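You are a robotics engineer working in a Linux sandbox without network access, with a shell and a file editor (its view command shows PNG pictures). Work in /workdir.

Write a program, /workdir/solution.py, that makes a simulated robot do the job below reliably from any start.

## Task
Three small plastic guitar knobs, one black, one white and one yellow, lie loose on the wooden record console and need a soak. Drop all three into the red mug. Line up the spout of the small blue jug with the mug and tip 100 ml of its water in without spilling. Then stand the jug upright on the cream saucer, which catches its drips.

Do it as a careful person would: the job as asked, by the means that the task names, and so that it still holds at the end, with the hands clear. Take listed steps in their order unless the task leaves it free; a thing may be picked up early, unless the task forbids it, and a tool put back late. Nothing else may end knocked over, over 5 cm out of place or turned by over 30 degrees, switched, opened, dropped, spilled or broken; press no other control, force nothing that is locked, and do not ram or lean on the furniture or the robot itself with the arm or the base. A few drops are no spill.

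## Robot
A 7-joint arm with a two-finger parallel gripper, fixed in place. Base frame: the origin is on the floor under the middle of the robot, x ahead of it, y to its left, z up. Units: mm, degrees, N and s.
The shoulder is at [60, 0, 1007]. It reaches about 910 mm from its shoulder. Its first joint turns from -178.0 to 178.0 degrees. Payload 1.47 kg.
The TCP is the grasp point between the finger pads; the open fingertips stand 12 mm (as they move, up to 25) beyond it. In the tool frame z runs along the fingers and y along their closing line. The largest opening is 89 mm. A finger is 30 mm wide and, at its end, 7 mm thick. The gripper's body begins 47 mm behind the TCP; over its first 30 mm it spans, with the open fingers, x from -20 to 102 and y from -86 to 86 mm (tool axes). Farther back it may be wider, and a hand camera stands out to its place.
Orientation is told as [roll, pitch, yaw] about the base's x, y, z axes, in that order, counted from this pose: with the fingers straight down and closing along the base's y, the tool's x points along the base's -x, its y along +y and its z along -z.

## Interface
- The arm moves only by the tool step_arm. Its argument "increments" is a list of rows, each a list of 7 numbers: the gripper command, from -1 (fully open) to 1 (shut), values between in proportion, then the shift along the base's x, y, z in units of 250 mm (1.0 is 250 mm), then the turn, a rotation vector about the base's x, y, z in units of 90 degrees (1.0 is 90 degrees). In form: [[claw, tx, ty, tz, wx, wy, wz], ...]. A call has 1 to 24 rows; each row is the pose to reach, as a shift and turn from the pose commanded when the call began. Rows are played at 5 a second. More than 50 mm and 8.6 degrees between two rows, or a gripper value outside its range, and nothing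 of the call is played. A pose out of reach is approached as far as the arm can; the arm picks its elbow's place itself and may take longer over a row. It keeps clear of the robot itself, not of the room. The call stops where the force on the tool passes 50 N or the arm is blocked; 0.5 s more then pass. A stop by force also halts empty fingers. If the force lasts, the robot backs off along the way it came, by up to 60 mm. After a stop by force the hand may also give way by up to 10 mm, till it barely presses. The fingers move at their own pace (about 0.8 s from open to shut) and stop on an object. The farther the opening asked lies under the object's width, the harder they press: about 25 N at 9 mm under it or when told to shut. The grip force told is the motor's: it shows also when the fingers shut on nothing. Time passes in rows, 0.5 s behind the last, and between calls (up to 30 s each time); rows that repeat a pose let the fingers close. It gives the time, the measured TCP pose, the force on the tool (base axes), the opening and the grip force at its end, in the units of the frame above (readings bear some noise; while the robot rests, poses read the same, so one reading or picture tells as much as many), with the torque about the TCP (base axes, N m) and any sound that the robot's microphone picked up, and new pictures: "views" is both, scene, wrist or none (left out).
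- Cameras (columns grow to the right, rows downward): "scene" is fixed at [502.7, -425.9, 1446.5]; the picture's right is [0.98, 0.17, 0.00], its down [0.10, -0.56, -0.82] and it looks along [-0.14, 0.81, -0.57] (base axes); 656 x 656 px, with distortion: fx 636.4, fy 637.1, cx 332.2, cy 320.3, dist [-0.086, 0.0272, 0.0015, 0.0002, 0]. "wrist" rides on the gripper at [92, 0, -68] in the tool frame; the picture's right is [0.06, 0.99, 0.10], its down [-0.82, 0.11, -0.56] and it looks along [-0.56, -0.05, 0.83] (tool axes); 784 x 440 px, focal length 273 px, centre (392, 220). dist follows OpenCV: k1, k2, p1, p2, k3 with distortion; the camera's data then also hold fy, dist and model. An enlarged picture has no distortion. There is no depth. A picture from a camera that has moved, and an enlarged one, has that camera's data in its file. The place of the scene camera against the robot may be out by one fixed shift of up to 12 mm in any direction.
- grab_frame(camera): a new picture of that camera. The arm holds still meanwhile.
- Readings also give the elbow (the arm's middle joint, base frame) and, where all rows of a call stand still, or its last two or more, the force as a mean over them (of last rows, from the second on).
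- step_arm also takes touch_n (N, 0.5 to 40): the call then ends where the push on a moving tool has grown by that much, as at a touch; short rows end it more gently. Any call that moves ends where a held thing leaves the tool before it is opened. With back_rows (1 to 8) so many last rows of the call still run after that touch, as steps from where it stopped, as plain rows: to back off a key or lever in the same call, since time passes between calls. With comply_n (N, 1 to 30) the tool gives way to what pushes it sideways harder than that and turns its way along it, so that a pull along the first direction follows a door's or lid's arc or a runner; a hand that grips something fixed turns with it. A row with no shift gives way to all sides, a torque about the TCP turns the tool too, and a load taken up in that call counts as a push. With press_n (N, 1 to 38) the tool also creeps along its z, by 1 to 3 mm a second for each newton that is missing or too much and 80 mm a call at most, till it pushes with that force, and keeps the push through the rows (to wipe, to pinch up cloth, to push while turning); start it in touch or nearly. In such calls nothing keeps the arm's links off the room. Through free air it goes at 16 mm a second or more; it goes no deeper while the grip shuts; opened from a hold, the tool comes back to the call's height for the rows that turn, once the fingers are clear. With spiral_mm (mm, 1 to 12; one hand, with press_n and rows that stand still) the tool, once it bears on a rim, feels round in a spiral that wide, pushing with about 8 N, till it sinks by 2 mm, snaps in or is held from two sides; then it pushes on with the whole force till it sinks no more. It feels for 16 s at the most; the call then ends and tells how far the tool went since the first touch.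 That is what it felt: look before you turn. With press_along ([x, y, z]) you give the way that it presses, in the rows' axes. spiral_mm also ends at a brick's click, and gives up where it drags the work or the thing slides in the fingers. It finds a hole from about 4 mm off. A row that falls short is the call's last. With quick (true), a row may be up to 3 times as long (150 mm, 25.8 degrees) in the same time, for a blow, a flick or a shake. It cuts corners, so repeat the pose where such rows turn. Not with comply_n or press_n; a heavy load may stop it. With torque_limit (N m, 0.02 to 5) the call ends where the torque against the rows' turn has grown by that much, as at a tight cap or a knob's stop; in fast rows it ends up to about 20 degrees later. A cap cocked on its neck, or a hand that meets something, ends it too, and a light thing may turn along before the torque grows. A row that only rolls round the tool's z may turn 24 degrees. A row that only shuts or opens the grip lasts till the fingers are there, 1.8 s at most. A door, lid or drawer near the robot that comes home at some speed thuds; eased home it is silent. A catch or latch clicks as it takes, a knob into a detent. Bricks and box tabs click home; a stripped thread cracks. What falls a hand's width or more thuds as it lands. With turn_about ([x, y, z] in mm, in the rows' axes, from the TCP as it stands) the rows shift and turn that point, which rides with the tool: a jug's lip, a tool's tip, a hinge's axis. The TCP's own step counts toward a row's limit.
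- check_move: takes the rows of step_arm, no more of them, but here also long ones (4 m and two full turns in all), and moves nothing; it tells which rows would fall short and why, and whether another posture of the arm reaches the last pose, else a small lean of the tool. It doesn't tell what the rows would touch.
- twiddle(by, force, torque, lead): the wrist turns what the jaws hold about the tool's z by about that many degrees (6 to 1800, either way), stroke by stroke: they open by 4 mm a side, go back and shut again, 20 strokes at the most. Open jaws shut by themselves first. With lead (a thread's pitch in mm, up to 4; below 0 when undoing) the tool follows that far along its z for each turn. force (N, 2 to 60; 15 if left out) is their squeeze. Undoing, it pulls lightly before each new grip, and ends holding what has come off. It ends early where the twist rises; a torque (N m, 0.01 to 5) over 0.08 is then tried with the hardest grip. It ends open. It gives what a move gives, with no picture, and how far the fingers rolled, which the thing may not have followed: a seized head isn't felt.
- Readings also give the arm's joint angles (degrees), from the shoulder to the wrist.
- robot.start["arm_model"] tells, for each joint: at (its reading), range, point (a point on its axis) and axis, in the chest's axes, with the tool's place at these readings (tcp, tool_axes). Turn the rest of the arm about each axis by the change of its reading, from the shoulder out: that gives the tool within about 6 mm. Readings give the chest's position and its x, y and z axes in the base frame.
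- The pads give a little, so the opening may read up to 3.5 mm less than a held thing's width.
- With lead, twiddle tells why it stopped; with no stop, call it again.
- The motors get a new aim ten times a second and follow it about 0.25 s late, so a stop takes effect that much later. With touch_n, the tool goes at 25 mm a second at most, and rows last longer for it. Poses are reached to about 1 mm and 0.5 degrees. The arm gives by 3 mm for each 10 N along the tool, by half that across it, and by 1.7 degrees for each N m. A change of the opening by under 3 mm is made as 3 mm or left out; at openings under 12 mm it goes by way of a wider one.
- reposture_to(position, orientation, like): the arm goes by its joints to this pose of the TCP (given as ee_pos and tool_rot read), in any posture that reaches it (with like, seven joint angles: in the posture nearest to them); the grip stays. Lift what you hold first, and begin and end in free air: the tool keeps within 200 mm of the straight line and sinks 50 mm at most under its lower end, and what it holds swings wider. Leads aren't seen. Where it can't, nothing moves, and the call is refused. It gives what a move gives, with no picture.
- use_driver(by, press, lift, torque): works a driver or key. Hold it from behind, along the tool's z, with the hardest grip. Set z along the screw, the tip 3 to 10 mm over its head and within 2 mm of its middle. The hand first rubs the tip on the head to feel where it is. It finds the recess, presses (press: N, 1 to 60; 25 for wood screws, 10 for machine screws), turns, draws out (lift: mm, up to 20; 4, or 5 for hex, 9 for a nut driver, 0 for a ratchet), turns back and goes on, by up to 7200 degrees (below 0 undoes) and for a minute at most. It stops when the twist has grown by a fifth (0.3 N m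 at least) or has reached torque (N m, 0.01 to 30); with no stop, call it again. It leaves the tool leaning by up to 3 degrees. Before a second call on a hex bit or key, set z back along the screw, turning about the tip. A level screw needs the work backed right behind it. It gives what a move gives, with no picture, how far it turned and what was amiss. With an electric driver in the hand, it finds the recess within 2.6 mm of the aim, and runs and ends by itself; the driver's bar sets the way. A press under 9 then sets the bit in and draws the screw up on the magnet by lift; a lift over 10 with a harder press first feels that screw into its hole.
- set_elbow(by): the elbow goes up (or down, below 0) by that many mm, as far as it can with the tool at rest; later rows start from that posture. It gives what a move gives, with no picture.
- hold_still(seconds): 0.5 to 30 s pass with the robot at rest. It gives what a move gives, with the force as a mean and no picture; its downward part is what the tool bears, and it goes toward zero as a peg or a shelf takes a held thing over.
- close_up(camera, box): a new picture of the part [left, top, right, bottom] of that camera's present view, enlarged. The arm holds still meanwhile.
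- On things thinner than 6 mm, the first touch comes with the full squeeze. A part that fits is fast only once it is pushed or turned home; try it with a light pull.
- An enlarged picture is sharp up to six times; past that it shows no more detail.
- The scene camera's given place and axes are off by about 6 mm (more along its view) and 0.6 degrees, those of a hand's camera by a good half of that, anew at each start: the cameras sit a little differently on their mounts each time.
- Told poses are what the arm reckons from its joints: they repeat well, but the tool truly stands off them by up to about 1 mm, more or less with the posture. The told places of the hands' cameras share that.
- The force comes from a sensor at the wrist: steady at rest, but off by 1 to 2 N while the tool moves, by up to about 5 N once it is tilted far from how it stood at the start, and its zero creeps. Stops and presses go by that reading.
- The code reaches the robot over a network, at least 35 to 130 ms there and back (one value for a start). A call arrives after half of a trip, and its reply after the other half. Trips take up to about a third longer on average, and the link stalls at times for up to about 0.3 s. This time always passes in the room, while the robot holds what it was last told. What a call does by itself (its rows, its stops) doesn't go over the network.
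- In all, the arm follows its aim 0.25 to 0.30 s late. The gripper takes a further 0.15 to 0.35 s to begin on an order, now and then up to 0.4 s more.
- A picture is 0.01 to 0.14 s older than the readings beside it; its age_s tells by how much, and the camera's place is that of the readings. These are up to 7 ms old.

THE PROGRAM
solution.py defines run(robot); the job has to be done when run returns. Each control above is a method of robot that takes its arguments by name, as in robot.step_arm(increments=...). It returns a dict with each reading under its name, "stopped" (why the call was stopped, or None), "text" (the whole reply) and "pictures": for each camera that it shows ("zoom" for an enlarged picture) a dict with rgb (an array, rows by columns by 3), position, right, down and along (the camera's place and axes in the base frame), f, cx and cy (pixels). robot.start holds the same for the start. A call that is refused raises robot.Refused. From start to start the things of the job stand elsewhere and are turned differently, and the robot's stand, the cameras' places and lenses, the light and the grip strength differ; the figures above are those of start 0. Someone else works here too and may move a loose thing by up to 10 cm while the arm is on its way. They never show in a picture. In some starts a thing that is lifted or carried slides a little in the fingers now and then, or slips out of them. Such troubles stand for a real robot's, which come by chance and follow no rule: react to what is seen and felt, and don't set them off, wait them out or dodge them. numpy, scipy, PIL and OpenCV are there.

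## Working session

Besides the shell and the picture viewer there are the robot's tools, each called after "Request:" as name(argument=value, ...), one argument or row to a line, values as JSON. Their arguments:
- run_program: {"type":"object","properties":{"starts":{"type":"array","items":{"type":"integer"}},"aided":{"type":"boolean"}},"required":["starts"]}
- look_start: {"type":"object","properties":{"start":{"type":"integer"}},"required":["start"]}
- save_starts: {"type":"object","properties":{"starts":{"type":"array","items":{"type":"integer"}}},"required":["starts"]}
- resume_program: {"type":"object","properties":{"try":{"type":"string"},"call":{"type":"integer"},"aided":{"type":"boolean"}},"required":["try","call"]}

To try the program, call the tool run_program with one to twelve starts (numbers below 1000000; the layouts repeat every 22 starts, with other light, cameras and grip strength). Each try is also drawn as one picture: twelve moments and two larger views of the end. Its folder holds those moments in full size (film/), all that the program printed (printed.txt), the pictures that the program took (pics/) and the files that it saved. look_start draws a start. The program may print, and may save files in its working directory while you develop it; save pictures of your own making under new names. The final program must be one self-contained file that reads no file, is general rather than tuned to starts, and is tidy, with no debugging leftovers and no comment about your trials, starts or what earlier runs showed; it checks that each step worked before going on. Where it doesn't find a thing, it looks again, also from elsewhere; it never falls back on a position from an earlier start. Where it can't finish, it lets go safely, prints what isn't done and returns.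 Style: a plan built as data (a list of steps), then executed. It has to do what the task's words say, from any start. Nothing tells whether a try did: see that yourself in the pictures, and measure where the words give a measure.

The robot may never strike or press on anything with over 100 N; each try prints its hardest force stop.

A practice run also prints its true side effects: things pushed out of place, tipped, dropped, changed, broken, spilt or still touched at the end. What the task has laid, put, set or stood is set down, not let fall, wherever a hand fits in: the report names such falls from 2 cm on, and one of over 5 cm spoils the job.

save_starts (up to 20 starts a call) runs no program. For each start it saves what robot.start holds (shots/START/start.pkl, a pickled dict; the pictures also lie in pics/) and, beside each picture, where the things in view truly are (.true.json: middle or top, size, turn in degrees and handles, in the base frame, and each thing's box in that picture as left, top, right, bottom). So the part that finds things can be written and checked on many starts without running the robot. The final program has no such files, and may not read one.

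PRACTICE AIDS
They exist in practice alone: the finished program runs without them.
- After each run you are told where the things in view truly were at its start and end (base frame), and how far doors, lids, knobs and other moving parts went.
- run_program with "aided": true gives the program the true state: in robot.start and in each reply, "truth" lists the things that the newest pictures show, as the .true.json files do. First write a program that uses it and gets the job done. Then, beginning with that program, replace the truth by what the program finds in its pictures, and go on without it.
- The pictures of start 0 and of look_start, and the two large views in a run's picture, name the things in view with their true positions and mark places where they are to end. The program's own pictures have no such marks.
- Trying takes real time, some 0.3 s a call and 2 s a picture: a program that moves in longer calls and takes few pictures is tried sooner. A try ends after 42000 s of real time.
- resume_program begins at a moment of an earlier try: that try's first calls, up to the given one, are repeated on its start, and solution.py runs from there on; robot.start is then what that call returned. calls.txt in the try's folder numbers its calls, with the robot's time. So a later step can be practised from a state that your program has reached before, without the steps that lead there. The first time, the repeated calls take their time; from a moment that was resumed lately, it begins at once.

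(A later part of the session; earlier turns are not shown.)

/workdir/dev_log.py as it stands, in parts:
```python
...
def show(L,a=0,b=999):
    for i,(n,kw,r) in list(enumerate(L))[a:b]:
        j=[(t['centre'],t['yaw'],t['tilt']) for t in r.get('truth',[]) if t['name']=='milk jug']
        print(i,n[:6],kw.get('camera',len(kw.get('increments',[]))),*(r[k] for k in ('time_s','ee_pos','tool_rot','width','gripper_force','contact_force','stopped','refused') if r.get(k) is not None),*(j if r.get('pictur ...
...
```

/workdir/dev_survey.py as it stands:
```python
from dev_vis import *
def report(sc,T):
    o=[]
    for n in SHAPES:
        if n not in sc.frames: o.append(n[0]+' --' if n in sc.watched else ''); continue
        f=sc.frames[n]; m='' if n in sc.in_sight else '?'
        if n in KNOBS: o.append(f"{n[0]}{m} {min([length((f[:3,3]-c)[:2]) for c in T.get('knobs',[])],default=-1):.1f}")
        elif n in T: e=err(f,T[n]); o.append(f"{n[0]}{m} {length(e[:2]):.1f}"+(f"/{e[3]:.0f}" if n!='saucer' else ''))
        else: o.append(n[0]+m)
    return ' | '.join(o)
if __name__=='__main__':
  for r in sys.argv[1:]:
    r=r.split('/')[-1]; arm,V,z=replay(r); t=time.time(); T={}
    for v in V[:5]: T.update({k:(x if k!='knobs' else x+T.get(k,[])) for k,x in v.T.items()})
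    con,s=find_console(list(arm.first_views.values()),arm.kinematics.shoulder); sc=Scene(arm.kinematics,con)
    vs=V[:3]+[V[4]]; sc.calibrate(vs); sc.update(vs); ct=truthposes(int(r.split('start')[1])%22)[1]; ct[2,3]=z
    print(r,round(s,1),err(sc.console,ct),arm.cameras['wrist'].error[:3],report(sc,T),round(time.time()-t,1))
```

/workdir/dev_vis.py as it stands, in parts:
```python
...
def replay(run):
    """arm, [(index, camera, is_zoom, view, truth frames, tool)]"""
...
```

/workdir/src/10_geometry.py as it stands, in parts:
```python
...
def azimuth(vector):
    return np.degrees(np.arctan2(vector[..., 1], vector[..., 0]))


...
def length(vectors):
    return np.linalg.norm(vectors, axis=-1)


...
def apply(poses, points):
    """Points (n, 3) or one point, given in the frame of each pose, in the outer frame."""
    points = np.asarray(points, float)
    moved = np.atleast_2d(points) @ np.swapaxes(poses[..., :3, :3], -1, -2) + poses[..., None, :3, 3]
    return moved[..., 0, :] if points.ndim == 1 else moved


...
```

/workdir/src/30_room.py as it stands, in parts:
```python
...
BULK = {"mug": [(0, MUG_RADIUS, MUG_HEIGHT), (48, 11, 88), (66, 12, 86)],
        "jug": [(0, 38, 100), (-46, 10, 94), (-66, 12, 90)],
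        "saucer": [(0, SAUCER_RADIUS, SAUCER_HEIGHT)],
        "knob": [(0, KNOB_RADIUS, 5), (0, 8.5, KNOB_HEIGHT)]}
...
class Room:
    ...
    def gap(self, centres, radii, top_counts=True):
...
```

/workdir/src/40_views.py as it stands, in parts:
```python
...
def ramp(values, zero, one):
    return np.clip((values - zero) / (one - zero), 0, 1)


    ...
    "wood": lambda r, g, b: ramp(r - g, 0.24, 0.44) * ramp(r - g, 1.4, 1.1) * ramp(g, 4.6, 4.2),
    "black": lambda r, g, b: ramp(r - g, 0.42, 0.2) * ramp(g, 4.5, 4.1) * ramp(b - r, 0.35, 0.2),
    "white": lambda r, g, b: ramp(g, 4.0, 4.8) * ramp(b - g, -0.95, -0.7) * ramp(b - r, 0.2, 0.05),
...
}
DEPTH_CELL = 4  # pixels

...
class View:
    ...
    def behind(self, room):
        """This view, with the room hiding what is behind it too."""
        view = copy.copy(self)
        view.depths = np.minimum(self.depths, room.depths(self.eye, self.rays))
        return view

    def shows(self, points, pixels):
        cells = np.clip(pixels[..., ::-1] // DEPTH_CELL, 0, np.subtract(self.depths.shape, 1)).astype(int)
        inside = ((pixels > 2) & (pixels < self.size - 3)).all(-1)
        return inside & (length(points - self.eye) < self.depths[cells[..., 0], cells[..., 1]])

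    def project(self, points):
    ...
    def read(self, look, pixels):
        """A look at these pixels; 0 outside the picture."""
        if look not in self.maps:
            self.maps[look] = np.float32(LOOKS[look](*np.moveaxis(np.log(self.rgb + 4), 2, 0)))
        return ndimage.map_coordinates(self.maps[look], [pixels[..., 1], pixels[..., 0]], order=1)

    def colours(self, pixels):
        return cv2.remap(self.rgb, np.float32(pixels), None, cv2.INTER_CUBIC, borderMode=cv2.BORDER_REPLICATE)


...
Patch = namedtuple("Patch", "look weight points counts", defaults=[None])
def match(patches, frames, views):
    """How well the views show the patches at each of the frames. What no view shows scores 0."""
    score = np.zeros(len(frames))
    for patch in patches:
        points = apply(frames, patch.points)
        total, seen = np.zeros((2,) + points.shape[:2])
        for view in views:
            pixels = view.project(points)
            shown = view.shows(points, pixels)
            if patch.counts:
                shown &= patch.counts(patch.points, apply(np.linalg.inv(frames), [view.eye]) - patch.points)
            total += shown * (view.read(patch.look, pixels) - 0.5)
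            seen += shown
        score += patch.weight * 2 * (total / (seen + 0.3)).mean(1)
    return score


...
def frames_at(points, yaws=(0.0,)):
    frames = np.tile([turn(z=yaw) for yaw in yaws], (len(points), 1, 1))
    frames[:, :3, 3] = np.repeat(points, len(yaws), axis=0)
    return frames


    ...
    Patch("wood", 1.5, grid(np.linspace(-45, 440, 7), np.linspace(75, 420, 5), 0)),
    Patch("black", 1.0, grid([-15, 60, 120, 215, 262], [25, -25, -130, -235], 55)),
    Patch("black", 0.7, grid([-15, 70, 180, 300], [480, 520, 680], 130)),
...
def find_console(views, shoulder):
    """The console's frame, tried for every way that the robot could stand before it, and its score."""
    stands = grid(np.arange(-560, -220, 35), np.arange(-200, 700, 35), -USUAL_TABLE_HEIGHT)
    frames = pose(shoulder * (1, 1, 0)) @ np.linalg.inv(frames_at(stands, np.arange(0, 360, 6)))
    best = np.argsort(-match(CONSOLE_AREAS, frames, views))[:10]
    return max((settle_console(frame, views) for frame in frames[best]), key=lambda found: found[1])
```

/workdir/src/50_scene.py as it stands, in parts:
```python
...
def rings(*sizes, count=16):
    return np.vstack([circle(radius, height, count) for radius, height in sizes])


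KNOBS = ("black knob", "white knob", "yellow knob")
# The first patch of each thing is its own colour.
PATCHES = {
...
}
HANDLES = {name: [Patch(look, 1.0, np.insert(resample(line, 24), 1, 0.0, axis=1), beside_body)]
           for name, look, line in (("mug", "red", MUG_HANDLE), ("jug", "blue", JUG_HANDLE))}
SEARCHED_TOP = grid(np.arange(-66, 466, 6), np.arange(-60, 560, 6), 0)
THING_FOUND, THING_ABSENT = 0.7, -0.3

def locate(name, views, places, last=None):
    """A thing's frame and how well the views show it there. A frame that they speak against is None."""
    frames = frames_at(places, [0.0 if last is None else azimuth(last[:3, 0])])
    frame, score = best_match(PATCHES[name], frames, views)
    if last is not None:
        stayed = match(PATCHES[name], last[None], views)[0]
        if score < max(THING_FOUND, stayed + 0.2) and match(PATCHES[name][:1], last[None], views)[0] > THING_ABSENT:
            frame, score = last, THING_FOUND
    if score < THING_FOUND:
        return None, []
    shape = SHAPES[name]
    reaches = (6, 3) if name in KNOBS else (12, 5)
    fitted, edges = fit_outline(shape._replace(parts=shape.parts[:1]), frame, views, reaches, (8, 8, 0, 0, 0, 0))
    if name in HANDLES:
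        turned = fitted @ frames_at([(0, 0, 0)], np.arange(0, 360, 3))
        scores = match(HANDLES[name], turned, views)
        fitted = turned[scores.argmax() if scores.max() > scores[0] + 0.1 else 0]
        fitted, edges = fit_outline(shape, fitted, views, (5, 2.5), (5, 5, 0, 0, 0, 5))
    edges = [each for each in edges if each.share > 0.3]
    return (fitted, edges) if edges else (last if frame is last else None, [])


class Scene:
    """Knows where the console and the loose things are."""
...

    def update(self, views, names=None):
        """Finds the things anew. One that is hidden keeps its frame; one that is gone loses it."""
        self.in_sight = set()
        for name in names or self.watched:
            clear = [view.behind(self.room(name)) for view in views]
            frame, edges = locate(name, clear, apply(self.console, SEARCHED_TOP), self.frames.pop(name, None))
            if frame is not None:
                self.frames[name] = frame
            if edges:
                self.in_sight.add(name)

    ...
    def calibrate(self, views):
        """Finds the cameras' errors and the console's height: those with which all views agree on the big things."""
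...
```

View /workdir/v/m.jpg

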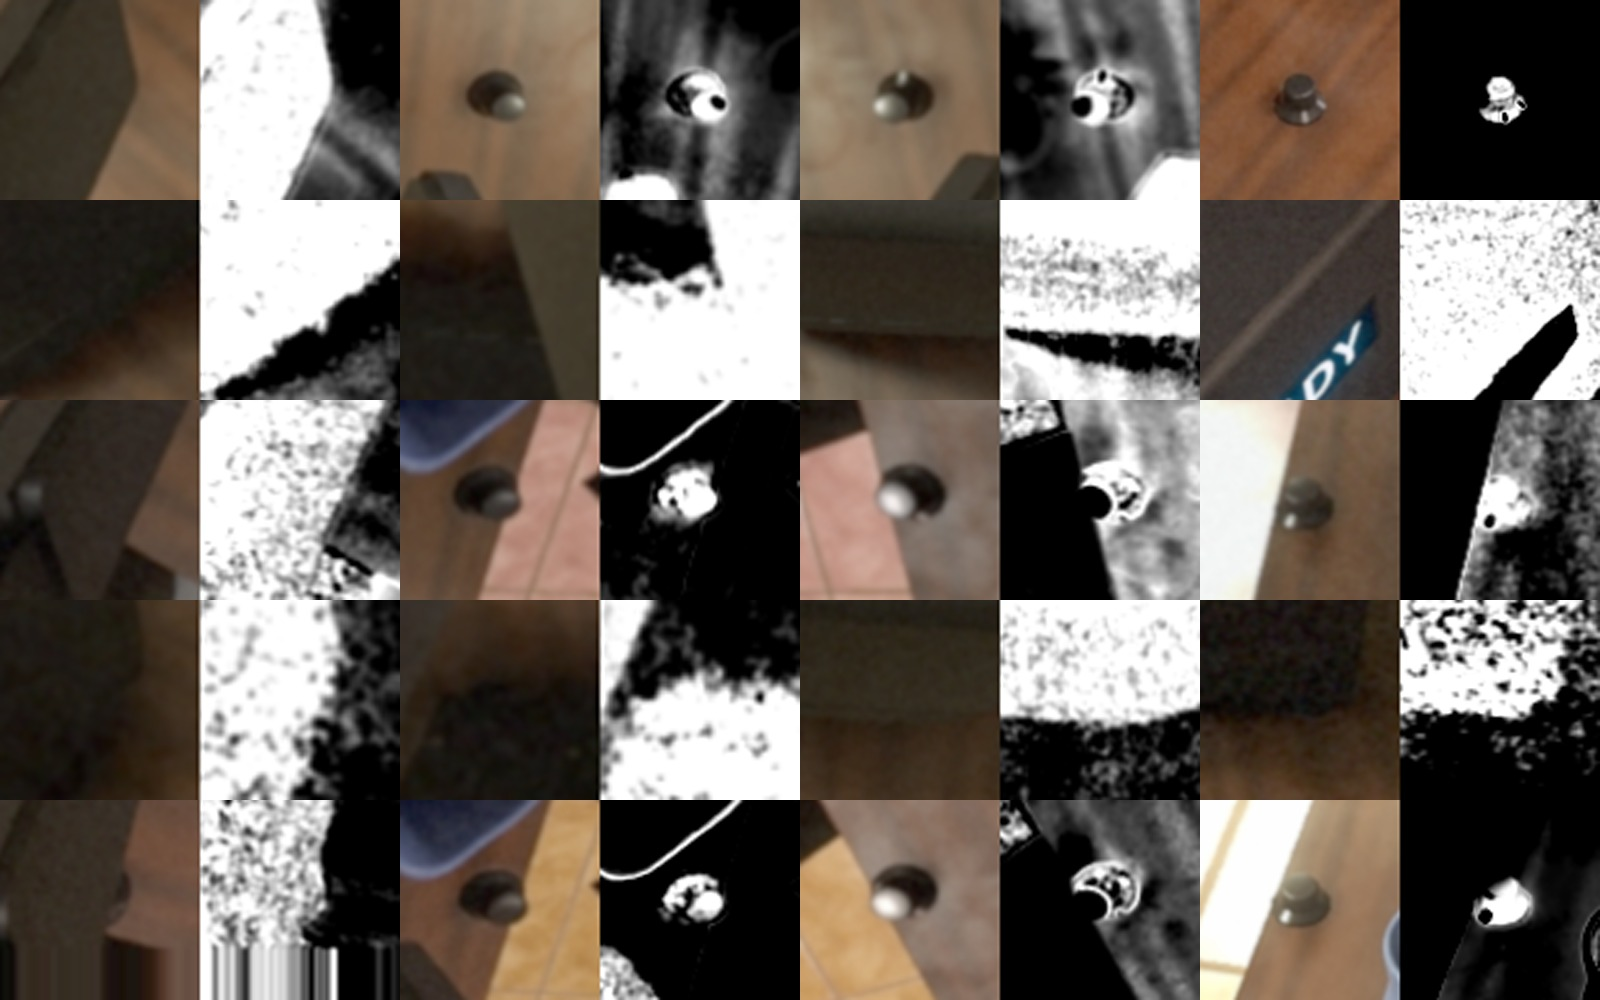

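```bash
cd /workdir && python3 - <<'E'
p='src/40_views.py'; s=open(p).read()
s=s.replace('''    "black": lambda r, g, b: ramp(r - g, 0.42''','''    "black": lambda r, g, b: 0.6 * g - 1.5 * r,
    "casing": lambda r, g, b: ramp(r - g, 0.42''').replace('Patch("black"','Patch("casing"')
open(p,'w').write(s)
p='src/50_scene.py'; s=open(p).read()
a=s.index("# The first patch"); b=s.index("HANDLES =")
s=s[:a]+'''KNOB_FACE, KNOB_SURROUND = rings((4, 12), (9.5, 3), count=8), rings((22, 5), count=12)
PATCHES = {
    "mug": [Patch("red", 2.5, rings((37, 14), (37, 80)), outer_wall), Patch("white", 0.7, rings((33, 89)), inner_wall)],
    "jug": [Patch("blue", 2.0, rings((33, 26), (28, 85)), outer_wall), Patch("blue", 1.0, rings((26, 93)), inner_wall)],
    "saucer": [Patch("white", 2.0, rings((66, 15), (35, 7))), Patch("white", -1.0, rings((87, 12)))],
}
'''+s[b:]
a=s.index("def locate("); b=s.index("    shape = SHAPES[name]")
s=s[:a]+'''def likeness(name, frames, views):
    """How well the views show a thing at each of the frames: under 0 where they speak against it."""
    if name in PATCHES:
        return match(PATCHES[name], frames, views)
    total, seen = np.zeros((2, len(frames)))
    for view in views:
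        face, surround = (np.sort(view.sample(name.split()[0], apply(frames, points))) for points in (KNOB_FACE, KNOB_SURROUND))
        shown = (face[:, 3] > UNSEEN) & (surround[:, 5] > UNSEEN)
        total += shown * np.clip(4 * (face[:, -6] - surround[:, -2]) - 0.6, -1, 2.5)
        seen += shown
    return total / (seen + 0.3)


def locate(name, views, places, last=None):
    """A thing's frame, and its edges in the views that show it. It keeps its last frame if they don't speak against it."""
    frames = frames_at(places, [0.0 if last is None else azimuth(last[:3, 0])])
    scores = likeness(name, frames, views)
    frame, stayed = frames[scores.argmax()], -np.inf if last is None else likeness(name, last[None], views)[0]
    if stayed > THING_ABSENT and scores.max() < max(THING_FOUND, stayed + 0.5):
        frame = last
    elif scores.max() < THING_FOUND:
        return None, []
'''+s[b:]
s=s.replace('''            clear = [view.behind(self.room(name)) for view in views]
            frame, edges = locate(name, clear, apply(self.console, SEARCHED_TOP), self.frames.pop(name, None))
''','''            clear = [view.behind(self.room(name)) for view in views]
            frame, edges = locate(name, clear, self.places_for(name), self.frames.pop(name, None))
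''').replace('''    def update(self''','''    def places_for(self, name):
        """The places on the console's top where there is room for a thing."""
        places = apply(self.console, SEARCHED_TOP)
        room = self.room(*(set(self.frames) - self.in_sight))
        return places[room.gap(places[:, None], BULK[name.split()[-1]][0][1], top_counts=False) > -3]

    def update(self''')
open(p,'w').write(s)
p='src/40_views.py'; s=open(p).read()
s=s.replace('''    def colours(self''','''    def sample(self, look, points):
        """A look at these points in the room; UNSEEN at those that the view doesn't show."""
        pixels = self.project(points)
        return np.where(self.shows(points, pixels), self.read(look, pixels), UNSEEN)

    def colours(self''').replace('''            pixels = view.project(points)
            shown = view.shows(points, pixels)
''','''            values = view.sample(patch.look, points)
            shown = values > UNSEEN
''').replace("(view.read(patch.look, pixels) - 0.5)","(values - 0.5)").replace("DEPTH_CELL = 4","UNSEEN = -100.0\nDEPTH_CELL = 4")
open(p,'w').write(s)
E
cat > dev_margin.py <<'E'
from dev_survey import *
for r in sys.argv[1:]:
    r=r.split('/')[-1]; arm,V,z=replay(r); T={}
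    for v in V[:5]: T.update({k:(x if k!='knobs' else x+T.get(k,[])) for k,x in v.T.items()})
    con,s=find_console(list(arm.first_views.values()),arm.kinematics.shoulder); sc=Scene(arm.kinematics,con)
    vs=V[:3]+[V[4]]; sc.calibrate(vs); sc.update(vs); print(r[4:],report(sc,T))
    for n in SHAPES:
        if n not in sc.frames: continue
        sc.in_sight=set(list(SHAPES)[:list(SHAPES).index(n)]); P=sc.places_for(n); d=length(P-sc.frames[n][:3,3]); o=[]
        for g in ([0,1,2,3],[0],[1],[2],[3]):
            s=likeness(n,frames_at(P),[vs[i].behind(sc.room(n)) for i in g]); o.append((s[d<8].max(),s[d>(25 if n in KNOBS else 70)].max()))
        print('  ',n,*(f'{a:.1f}/{b:.1f}' for a,b in o))
E
R=($(ls -d runs/016* runs/021* runs/011*)); (python3 dev_margin.py ${R[@]:0:8} > /tmp/a 2>&1 & python3 dev_margin.py ${R[@]:8} > /tmp/b 2>&1; wait; cat /tmp/a /tmp/b > /tmp/c; grep -v '^   ' /tmp/c; for n in black white yellow mug jug saucer; do grep "   $n" /tmp/c | sed 's/ knob//' > /tmp/$n; done; paste /tmp/black /tmp/white /tmp/yellow; paste /tmp/mug /tmp/jug /tmp/saucer)
```

```text
start29 m 1.2/-0 | j 1.8/-0 | s 1.7 | b 1.0 | w 1.3 | y 1.5
start3 m 1.3/-0 | j 1.2/0 | s 1.7 | b 1.3 | w 2.0 | y 2.7
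start44 m 0.9/-1 | j 0.8/-0 | s 0.1 | b 0.5 | w 2.9 | y 2.1
start48 m 0.8/-0 | j 0.8/-0 | s 1.0 | b 0.2 | w 1.6 | y 1.2
start50 m 1.0/-0 | j 1.3/-0 | s 0.6 | b 0.6 | w 5.4 | y 0.3
start51 m 0.4/-0 | j 0.1/-0 | s 0.6 | b 1.3 | w 1.0 | y 1.0
start52 m 0.9/-1 | j 1.5/-0 | s 1.1 | b 2.0 | w 1.9 | y 2.7
start59 m 0.7/-0 | j 0.4/1 | s 0.7 | b 2.3 | w 0.9 | y 0.4
start61 m 0.5/1 | j 0.8/1 | s 1.0 | b 0.7 | w 0.8 | y 1.1
start63 m 0.6/-1 | j 1.6/-0 | s 0.7 | b 9.6 | w 1.7 | y 1.1
start70 m 0.6/-0 | j 0.9/-0 | s 0.6 | b 0.4 | w 1.0 | y 1.4
start72 m 1.1/-1 | j 1.1/0 | s 2.1 | b 1.7 | w 4.7 | y 0.9
start74 m 1.0/-1 | j 0.3/-0 | s 1.5 | b 426.3 | w 2.4 | y 6.2
start83 m 0.5/-0 | j 0.8/0 | s 0.6 | b 0.2 | w 0.9 | y 1.3
start85 m 0.3/-1 | j 0.7/-1 | s 2.3 | b 3.6 | w 1.0 | y 0.7
   black 2.3/1.4 1.9/0.8 1.7/1.9 1.9/0.8 1.9/1.9	   white 2.1/0.9 1.9/0.3 1.9/0.0 1.2/1.3 1.9/0.1	   yellow 2.3/0.0 1.9/0.0 0.0/0.0 1.9/0.0 1.9/0.0
   black 2.3/0.8 1.9/0.5 1.9/1.9 1.9/1.5 1.9/1.9	   white 2.3/0.9 1.9/0.4 1.9/1.0 1.9/1.6 1.9/1.9	   yellow 2.3/0.0 1.9/0.0 0.0/0.0 1.9/0.0 1.9/0.0
   black 2.3/1.2 1.9/1.5 1.9/0.6 1.9/1.2 1.9/1.7	   white 2.3/0.8 1.9/1.6 1.9/0.8 0.0/0.5 1.9/1.9	   yellow 2.3/0.0 1.9/0.0 1.9/0.0 1.9/0.0 1.9/0.0
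   black 2.3/1.0 0.0/1.0 1.9/1.9 1.9/1.9 1.9/1.0	   white 2.3/0.3 1.9/0.9 1.9/0.6 1.9/0.3 1.9/1.6	   yellow 2.3/0.0 1.9/0.0 0.0/0.0 1.9/0.0 1.9/0.0
   black 2.2/1.7 1.9/1.7 1.9/1.9 1.7/1.4 1.9/0.8	   white 2.3/0.9 1.9/1.1 1.9/0.7 1.9/0.6 1.9/1.7	   yellow 2.3/0.0 1.9/0.0 1.9/0.0 1.9/0.0 1.9/0.0
   black 2.2/0.7 0.0/1.5 0.0/1.8 1.9/1.9 1.9/1.4	   white 2.2/1.9 1.9/1.9 1.9/0.2 1.4/0.9 1.9/1.9	   yellow 2.3/0.0 1.9/0.0 0.0/0.0 1.9/0.0 1.9/0.0
   black 1.3/1.1 1.3/1.5 0.8/1.3 1.1/1.7 1.5/1.2	   white 2.2/0.5 0.0/0.5 0.0/0.4 1.9/0.4 1.9/0.3	   yellow 2.2/0.0 0.0/0.0 1.9/0.0 0.0/0.0 1.9/0.0
   black 2.3/1.9 1.9/1.9 1.9/1.9 1.9/1.9 1.9/1.9	   white 1.8/0.8 0.0/1.0 0.0/0.7 1.9/1.0 1.9/0.0	   yellow 2.3/0.0 1.9/0.0 1.9/0.0 1.9/0.0 1.9/0.0
   black 2.3/1.0 1.9/1.8 1.9/1.0 1.9/0.9 1.9/1.1	   white 2.2/0.2 1.5/0.4 1.9/0.2 1.9/0.1 1.9/1.9	   yellow 1.9/0.0 1.9/0.0 1.4/0.0 1.2/0.0 1.9/0.0
   black 2.1/1.5 0.0/1.5 1.9/1.6 1.9/1.2 1.9/1.9	   white 2.2/0.1 1.9/1.9 0.0/0.4 1.9/0.6 1.9/0.6	   yellow 2.3/0.0 1.9/0.0 1.9/0.0 0.5/0.0 1.9/0.0
   black 2.3/0.9 0.0/0.8 1.9/0.9 1.9/1.0 1.9/1.7	   white 2.3/0.8 1.9/1.9 1.9/0.6 1.9/0.4 1.9/0.8	   yellow 2.2/0.0 1.9/0.0 1.9/0.0 1.7/0.0 1.9/0.0
   black 2.3/0.7 1.9/1.7 1.9/1.2 1.8/1.4 1.9/0.5	   white 2.3/0.7 1.9/1.3 1.9/0.3 1.9/1.6 1.9/1.9	   yellow 2.3/0.0 1.9/0.0 1.9/0.0 1.9/0.0 1.9/0.0
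   black 0.0/1.7 0.0/1.7 0.0/1.9 0.0/1.9 0.0/1.9	   white 1.9/0.4 0.0/0.6 0.0/0.2 1.9/0.7 0.0/0.7	   yellow 2.1/0.0 1.9/0.0 1.5/0.0 0.0/0.0 1.9/0.0
   black 2.3/0.7 1.9/1.9 1.9/1.6 0.0/1.9 1.9/1.2	   white 2.3/1.4 1.9/0.1 1.9/0.0 1.9/0.4 1.9/1.9	   yellow 2.2/0.0 0.0/0.0 0.0/0.0 1.9/0.0 1.9/0.0
   black 2.1/1.2 0.0/1.7 1.9/1.9 1.9/0.9 1.8/1.9	   white 1.3/0.9 1.9/0.9 0.0/0.6 1.4/0.5 0.1/1.9	   yellow 2.3/0.0 1.9/0.0 1.9/0.0 0.0/0.0 1.9/0.0
   mug 1.3/0.0 0.6/0.1 0.9/0.3 0.3/0.1 1.0/0.0	   jug 1.3/0.0 0.2/0.0 0.7/0.0 0.0/0.0 0.9/0.0	   saucer 2.8/0.3 2.3/0.2 2.3/0.5 2.3/0.6 1.9/0.6
   mug 1.6/0.1 0.9/0.1 0.6/0.2 0.9/0.1 0.9/0.3	   jug 1.2/0.0 0.4/0.2 0.6/0.2 0.4/0.0 0.7/0.0	   saucer 2.7/0.2 2.3/0.2 2.3/0.3 1.6/0.3 2.0/0.5
   mug 1.7/-0.0 0.6/0.1 0.3/0.1 1.0/0.1 1.0/0.0	   jug 1.5/-0.0 0.2/0.0 0.4/0.2 0.6/0.1 0.9/0.0	   saucer 2.5/0.3 2.1/0.2 2.1/0.6 1.3/1.1 2.1/0.1
   mug 1.5/0.0 0.3/0.1 0.8/0.1 0.5/0.1 1.0/0.1	   jug 1.3/-0.0 0.5/0.0 0.6/0.0 0.1/0.0 1.0/0.2	   saucer 2.7/0.3 2.3/0.3 2.3/0.5 1.7/0.9 1.9/0.4
   mug 1.3/-0.1 0.1/0.1 0.6/0.1 0.0/0.0 0.9/0.0	   jug 1.2/-0.2 0.3/0.0 0.7/0.0 0.5/0.1 1.0/0.0	   saucer 2.8/0.2 2.3/0.2 2.3/0.2 1.8/0.2 2.0/0.4
   mug 1.6/0.1 0.6/0.1 0.8/0.3 0.2/0.1 0.9/0.1	   jug 0.8/0.0 0.3/0.0 0.1/0.0 -0.0/0.0 1.0/0.0	   saucer 2.6/0.2 2.3/0.3 2.3/0.6 2.2/0.6 0.8/0.6
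   mug 1.4/-0.1 0.3/0.1 0.7/0.1 0.2/0.1 1.1/0.0	   jug 1.8/-0.1 0.7/0.0 0.4/0.0 0.9/0.0 1.1/0.4	   saucer 2.8/0.3 2.3/0.3 2.0/0.3 2.0/0.4 2.3/0.5
   mug 1.4/-0.1 0.3/0.0 0.9/0.1 0.2/0.0 0.7/0.2	   jug 1.4/0.0 0.8/0.1 0.6/0.0 1.0/0.0 0.0/0.0	   saucer 2.8/0.4 2.3/0.2 2.3/0.5 2.2/0.7 1.5/0.3
   mug 0.7/-0.4 0.2/0.1 0.7/0.0 0.2/0.0 0.5/0.0	   jug 1.5/-0.3 0.3/0.0 0.7/0.0 0.7/0.0 1.0/0.4	   saucer 2.7/0.1 2.3/0.5 2.3/0.1 1.4/0.4 2.2/0.2
   mug 1.2/-0.4 0.4/0.1 0.8/0.0 0.2/0.1 1.0/0.0	   jug 1.4/-0.8 0.4/0.0 0.7/0.0 0.0/0.0 1.0/-0.1	   saucer 2.7/0.1 2.2/0.2 2.2/0.2 1.9/0.4 2.3/0.4
   mug 1.4/0.0 0.3/0.1 0.7/0.0 0.5/0.1 1.0/0.0	   jug 1.7/0.0 0.4/0.1 0.5/0.0 0.1/0.0 1.0/0.0	   saucer 2.8/0.2 2.3/0.2 2.3/0.3 2.1/0.5 2.3/0.2
   mug 1.1/-0.3 0.2/0.2 0.9/0.1 0.1/0.1 1.0/0.0	   jug 1.3/-0.5 0.3/0.0 0.9/0.0 0.4/0.1 0.9/0.0	   saucer 2.8/0.1 2.3/0.2 2.3/0.3 2.1/0.6 2.3/0.2
   mug 1.5/0.0 0.2/0.1 0.8/0.1 0.1/0.1 0.8/0.2	   jug 1.4/-0.1 0.4/0.0 0.5/0.0 0.9/0.1 1.0/0.2	   saucer 2.8/0.2 2.3/0.3 2.1/0.5 2.1/0.6 2.3/0.4
   mug 1.2/-0.2 0.6/0.2 0.8/0.2 0.3/0.1 0.8/0.0	   jug 1.4/-0.7 0.4/0.0 0.6/0.1 0.7/0.1 0.8/-0.1	   saucer 2.7/0.1 2.2/0.3 2.3/0.5 0.8/0.7 2.3/0.1
   mug 1.2/-0.3 0.3/0.0 0.9/0.0 0.3/0.1 1.1/0.0	   jug 1.2/-0.6 0.4/0.0 0.7/0.0 0.0/0.0 0.7/-0.3	   saucer 2.6/0.5 2.1/0.3 2.1/0.6 2.0/0.6 2.2/0.8
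```

```bash
cd /workdir && wc -l src/*.py && cat src/00_head.py src/10_geometry.py src/20_kinematics.py src/30_room.py
```

```text
   16 src/00_head.py
   85 src/10_geometry.py
   86 src/20_kinematics.py
  109 src/30_room.py
  182 src/40_views.py
  107 src/45_shapes.py
   29 src/48_water.py
  134 src/50_scene.py
   84 src/60_arm.py
  206 src/70_planning.py
  128 src/80_job.py
 1166 total
"""Drops three guitar knobs into the mug, pours 100 ml from the jug over them and stands the jug on the saucer.

Lengths are in mm, angles in degrees and volumes in ml. A pose is a 4 x 4 matrix.
"""
import copy
import itertools
from collections import namedtuple

import cv2
import numpy as np
from scipy import ndimage
from scipy.interpolate import PchipInterpolator
from scipy.optimize import least_squares
from scipy.sparse.csgraph import dijkstra
from scipy.spatial import KDTree
from scipy.spatial.transform import Rotation


# ---------------------------------------------------------------- geometry

UP = np.array([0.0, 0.0, 1.0])
FINGERS_DOWN = np.diag([-1.0, 1.0, -1.0])


class Trouble(Exception):
    """A step can't be finished."""


def wrap(degrees):
    return (degrees + 180.0) % 360.0 - 180.0


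def azimuth(vector):
    return np.degrees(np.arctan2(vector[..., 1], vector[..., 0]))


def heading(degrees):
    angle = np.radians(degrees)
    return np.stack([np.cos(angle), np.sin(angle), 0.0 * angle], -1)


def length(vectors):
    return np.linalg.norm(vectors, axis=-1)


def pose(position=(0, 0, 0), axes=np.eye(3)):
    result = np.eye(4)
    result[:3, :3], result[:3, 3] = axes, position
    return result


def turn(x=0.0, y=0.0, z=0.0):
    return pose(axes=Rotation.from_rotvec([x, y, z], degrees=True).as_matrix())


def apply(poses, points):
    """Points (n, 3) or one point, given in the frame of each pose, in the outer frame."""
    points = np.asarray(points, float)
    moved = np.atleast_2d(points) @ np.swapaxes(poses[..., :3, :3], -1, -2) + poses[..., None, :3, 3]
    return moved[..., 0, :] if points.ndim == 1 else moved


def distance(first, second):
    return length(first[..., :3, 3] - second[..., :3, 3])


def raised(poses, mm):
    return pose(mm * UP) @ poses


def angle_between(first, second):
    trace = (first[..., :3, :3] * second[..., :3, :3]).sum((-1, -2))
    return np.degrees(np.arccos(np.clip((trace - 1) / 2, -1, 1)))


def hand_turn(camera_side, pitch=0.0, roll=0.0):
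    """Fingers down with the camera toward an azimuth; a pitch over 0 leans the hand that way."""
    return turn(z=camera_side - 180) @ pose(axes=FINGERS_DOWN) @ turn(x=roll, y=-pitch)


def blend(first, second, count):
    """Poses at even steps from just after the first to the second."""
    share = np.arange(1, count + 1)[:, None] / count
    twist = Rotation.from_matrix(second[:3, :3] @ first[:3, :3].T).as_rotvec()
    result = np.tile(np.eye(4), (count, 1, 1))
    result[:, :3, :3] = Rotation.from_rotvec(share * twist).as_matrix() @ first[:3, :3]
    result[:, :3, 3] = first[:3, 3] + share * (second[:3, 3] - first[:3, 3])
    return result


def densify(poses, mm, degrees):
    """The way from the first pose through the others, in steps no larger than given."""
    legs = []
    for first, second in zip(poses[:-1], poses[1:]):
        steps = max(distance(first, second) / mm, angle_between(first, second) / degrees)
        legs.append(blend(first, second, max(1, int(np.ceil(steps - 1e-3)))))
    return np.concatenate(legs)


def circle(radius, height, count=72):
    return radius * heading(np.arange(count) * 360.0 / count) + height * UP


# ---------------------------------------------------------------- the arm's model

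ARM_RADII = np.array([56, 56, 58, 62, 66, 100, 110])


class Kinematics:
    """Forward and inverse kinematics, for many postures at once."""

    def __init__(self, start):
        model = start["arm_model"]
        chest = pose(start["chest position"], np.transpose(start["chest axes"]))
        self.zero = np.array(model["at"])
        self.low, self.high = np.transpose(model["range"])
        self.points = apply(chest, model["point"])
        axes = np.array(model["axis"]) @ chest[:3, :3].T
        self.axes = axes / length(axes)[:, None]
        self.skews = np.array([np.cross(np.eye(3), axis) for axis in self.axes])
        tool = chest @ pose(model["tcp"], np.transpose(model["tool_axes"]))
        self.tool = pose(tool[:3, 3], Rotation.from_matrix(tool[:3, :3]).as_matrix())
        self.shoulder = self.points[0]

    def forward(self, joints):
        """The tool's poses, and a point and the axis of each joint."""
        angles = np.radians(joints - self.zero)[..., None, None]
        spins = np.eye(3) + np.sin(angles) * self.skews + (1 - np.cos(angles)) * (self.skews @ self.skews)
        links = np.diff(np.vstack([self.points, self.tool[:3, 3]]), axis=0)
        points, axes = np.empty((2,) + joints.shape + (3,))
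        spin, point = np.eye(3), self.shoulder
        for i in range(7):
            points[..., i, :], axes[..., i, :] = point, spin @ self.axes[i]
            spin = spin @ spins[..., i, :, :]
            point = point + spin @ links[i]
        tools = np.tile(np.eye(4), joints.shape[:-1] + (1, 1))
        tools[..., :3, :3], tools[..., :3, 3] = spin @ self.tool[:3, :3], point
        return tools, points, axes

    def solve(self, joints, goals, rounds):
        """Reaches each goal with the least joint motion, as the arm itself does."""
        for step in range(rounds + 1):
            tools, points, axes = self.forward(joints)
            shift = (goals[..., :3, 3] - tools[:, :3, 3]) / 400
            twist = Rotation.from_matrix(goals[..., :3, :3] @ tools[:, :3, :3].swapaxes(1, 2)).as_rotvec()
            error = np.hstack([shift, twist])
            if step == rounds:
                return joints, length(error) < 0.005
            rates = np.concatenate([np.cross(axes, tools[:, None, :3, 3] - points) / 400, axes], 2)
            damping = (1e-4 + 0.05 * length(error) ** 2)[:, None, None] * np.eye(6)
            change = rates @ np.linalg.solve(rates.swapaxes(1, 2) @ rates + damping, error[..., None])
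            joints = np.clip(joints + np.clip(np.degrees(change[..., 0]), -25, 25), self.low, self.high)

    def postures(self, goals, swivels=(0, -35, 35, -70, 70)):
        """Elbow-up postures that reach the goals, and the index of the goal of each."""
        index = np.repeat(np.arange(len(goals)), len(swivels))
        swivel = np.tile(swivels, len(goals))
        goals = goals[index]
        facing = azimuth(apply(goals, (0, 0, -200)) - self.shoulder)
        joints = np.tile([0.0, 5.0, 0.0, 110.0, 0.0, 65.0, 0.0], (len(goals), 1))
        joints[:, 0], joints[:, 2] = facing - swivel, swivel
        joints[:, 6] = np.clip(wrap(facing - azimuth(goals[:, :3, 1]) - 90), -150, 150)
        joints, reached = self.solve(joints, goals, 16)
        return joints[reached], index[reached]

    def trace(self, joints, paths):
        """The postures along each path (paths, steps, 4, 4), and which paths stay in reach."""
        joints = np.broadcast_to(joints, (len(paths), 7))
        history, fine = [], np.ones(len(paths), bool)
        for step in range(paths.shape[1]):
            joints, reached = self.solve(joints, paths[:, step], 3)
            history.append(joints)
            fine &= reached
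        return np.stack(history, 1), fine

    def slack(self, joints):
        """Degrees left to the nearest joint limit, stretched or folded elbow, or straight wrist."""
        to_limit = np.minimum(joints - self.low, self.high - joints).min(-1)
        return np.minimum.reduce([to_limit, joints[..., 3] - 36, 170 - joints[..., 3], joints[..., 5] - 4])

    def arm_balls(self, joints):
        """The middles of balls, with ARM_RADII, that cover the arm from the wrist to the elbow."""
        _, points, axes = self.forward(joints)
        elbow, wrist, forearm, across = points[..., 3, :], points[..., 5, :], axes[..., 4, :], axes[..., 5, :]
        return np.stack([wrist, wrist + 50 * across, wrist + 45 * across - 60 * forearm,
                         wrist + 15 * across - 125 * forearm, wrist - 190 * forearm,
                         (wrist - 190 * forearm + elbow) / 2, elbow], -2)


# ---------------------------------------------------------------- clearance

# The fixed furniture as boxes (low corner, high corner) in the console's frame. Its origin lies on the
# console's top under the mixer's first fader; x points to the wall and y to the record washer.
FURNITURE = np.array([
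    [(-37, -335, 0), (275, 42, 57)],          # mixer
    [(-14, -320, 0), (255, 14, 78)],          # its knobs and faders
    [(-60, -900, 0), (340, -345, 170)],       # turntable
    [(-45, 458, 0), (338, 835, 131)],         # record washer
    [(-10, 505, 0), (338, 835, 175)],         # its platter
    [(102, 464, 0), (318, 497, 187)],         # its suction arm
    [(-75, 620, 0), (338, 1400, 230)],        # its switches and bottle, and the tape recorder
    [(472, -2000, -800), (900, 2000, 2000)],  # wall
    [(280, -2000, 498), (900, 2000, 900)],    # shelf and what stands on it
], float)
FREE_TOP = np.array([(-72.0, 42.0), (472.0, 458.0)])
ROBOT_POSTS = [(60, 0, 1100, 95), (-110, 170, 2000, 30)]  # column and mast: top (base frame) and radius

FAR = 5000.0
MAX_OPENING = 88.8
MUG_RADIUS, MUG_HEIGHT = 39.0, 95.0
SAUCER_RADIUS, SAUCER_HEIGHT = 74.8, 20.0
KNOB_RADIUS, KNOB_HEIGHT = 12.5, 14.0

# Upright cylinders (x, radius, height) round each thing in its own frame. The frame's origin is the middle of
# the foot; x points to the jug's spout and to the mug's handle.
BULK = {"mug": [(0, MUG_RADIUS, MUG_HEIGHT), (48, 11, 88), (66, 12, 86)],
        "jug": [(0, 38, 100), (-46, 10, 94), (-66, 12, 90)],
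        "saucer": [(0, SAUCER_RADIUS, SAUCER_HEIGHT)],
        "knob": [(0, KNOB_RADIUS, 5), (0, 8.5, KNOB_HEIGHT)]}

# Balls (x, y, z, radius): the hand's body and the wrist in the tool frame, and the jug in its own.
HAND_BALLS = [(0, -28, -66, 24), (0, 0, -66, 24), (0, 28, -66, 24), (0, -22, -98, 32), (0, 22, -98, 32),
              (0, -14, -132, 38), (0, 14, -132, 38), (0, -8, -165, 45), (0, 0, -205, 42), (0, 0, -250, 47),
              (-47, 0, -89, 20), (-47, 0, -109, 20), (52, 0, -113, 13), (74, 0, -100, 13)]
JUG_BALLS = np.array([(0, 0, 38, 38), (0, 0, 60, 34), (0, 0, 80, 32), (30, 0, 93, 8), (18, 0, 13, 14),
                      (-18, 0, 13, 14), (0, 18, 13, 14), (0, -18, 13, 14), (-55, 0, 42, 15)], float)


def fingertip_reach(opening):
    """How far the fingertips stand beyond the TCP: they swing forward as they close."""
    return np.sqrt(55.0 ** 2 - (opening / 2 - 8.9) ** 2) - 30.0


def hand_balls(opening, mount):
    tip, inner = fingertip_reach(opening), opening / 2
    finger = [(x, inner + 3.5, tip - 4, 4.5) for x in (-11, 0, 11)]
    finger += [(x, inner + 7, tip - back, 9) for x in (-7, 7) for back in (17, 32)]
    finger += [(0, inner + 9, -20, 13), (0, inner + 23, -37, 14), (0, 44 + 0.37 * opening, -40 - 0.28 * opening, 12)]
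    camera = [(*apply(mount, (0, 0, -16)), 23)]
    return np.vstack([finger, np.multiply(finger, (1, -1, 1, 1)), HAND_BALLS, camera])


def moved_balls(frame, balls):
    return np.column_stack([apply(frame, balls[:, :3]), balls[:, 3]])


class Room:
    """Tells how far the hand and the arm stay from the furniture, the loose things and the robot's posts."""

    def __init__(self, kinematics, console, things):
        self.kinematics, self.console = kinematics, console
        self.into_console = np.linalg.inv(console)
        self.jugs = [frame for kind, frame in things if kind == "jug"]
        self.cylinders = [(*apply(self.into_console @ frame, (x, 0, height)), radius)
                          for kind, frame in things for x, radius, height in BULK[kind]]
        self.cylinders += [(*apply(self.into_console, top), radius) for *top, radius in ROBOT_POSTS]

    def gap(self, centres, radii, top_counts=True):
        local = (centres @ self.into_console[:3, :3].T + self.into_console[:3, 3]).astype(np.float32)
        x, y, z = (np.ascontiguousarray(local[..., i]) for i in range(3))
        squares = np.where(top_counts, np.maximum(z, 0) ** 2, np.float32(1e8))
        for low, high in FURNITURE.tolist():
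            squares = np.minimum(squares, sum((v - np.clip(v, a, b)) ** 2 for v, a, b in zip((x, y, z), low, high)))
        for cx, cy, top, radius in np.array(self.cylinders).tolist():
            aside = np.maximum(np.sqrt((x - cx) ** 2 + (y - cy) ** 2) - radius, 0)
            squares = np.minimum(squares, aside ** 2 + np.maximum(z - top, 0) ** 2)
        return (np.sqrt(squares) - radii).min(-1)

    def hand_gap(self, tools, balls):
        """The fingers' small balls may come down to the console's top."""
        return self.gap(apply(tools, balls[:, :3]), balls[:, 3], balls[:, 3] > 10)

    def arm_gap(self, joints):
        return self.gap(self.kinematics.arm_balls(joints), ARM_RADII)

    def depths(self, eye, rays):
        """How far each ray goes till it meets the furniture or a thing."""
        eye, rays = apply(self.into_console, eye), rays @ self.console[:3, :3] + 1e-9
        spans = []
        for box in FURNITURE:
            first, second = (box[:, None, None] - eye) / rays
            spans.append((np.minimum(first, second).max(-1), np.maximum(first, second).min(-1)))
        flat = length(rays[..., :2]) ** 2
        for *top, radius in self.cylinders:
            offset = top - eye
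            middle = rays[..., :2] @ offset[:2] / flat
            half = np.sqrt(np.maximum(middle ** 2 - (length(offset[:2]) ** 2 - radius ** 2) / flat, 0))
            ends = np.sort([offset[2] / rays[..., 2], -eye[2] / rays[..., 2]], axis=0)
            spans.append((np.maximum(middle - half, ends[0]), np.minimum(middle + half, ends[1])))
        return np.min([np.where((0 < near) & (near < far), near, FAR) for near, far in spans], axis=0)

    def loss_risk(self, points):
        """How likely a small thing that fell from these points would end in the jug or off the free top."""
        local = apply(self.into_console, points)[..., :2]
        risk = ramp(np.minimum(local - FREE_TOP[0], FREE_TOP[1] - local).min(-1), 60, 0)
        return risk + sum(ramp(length((points - jug[:3, 3])[..., :2]), 75, 45) for jug in self.jugs)
```

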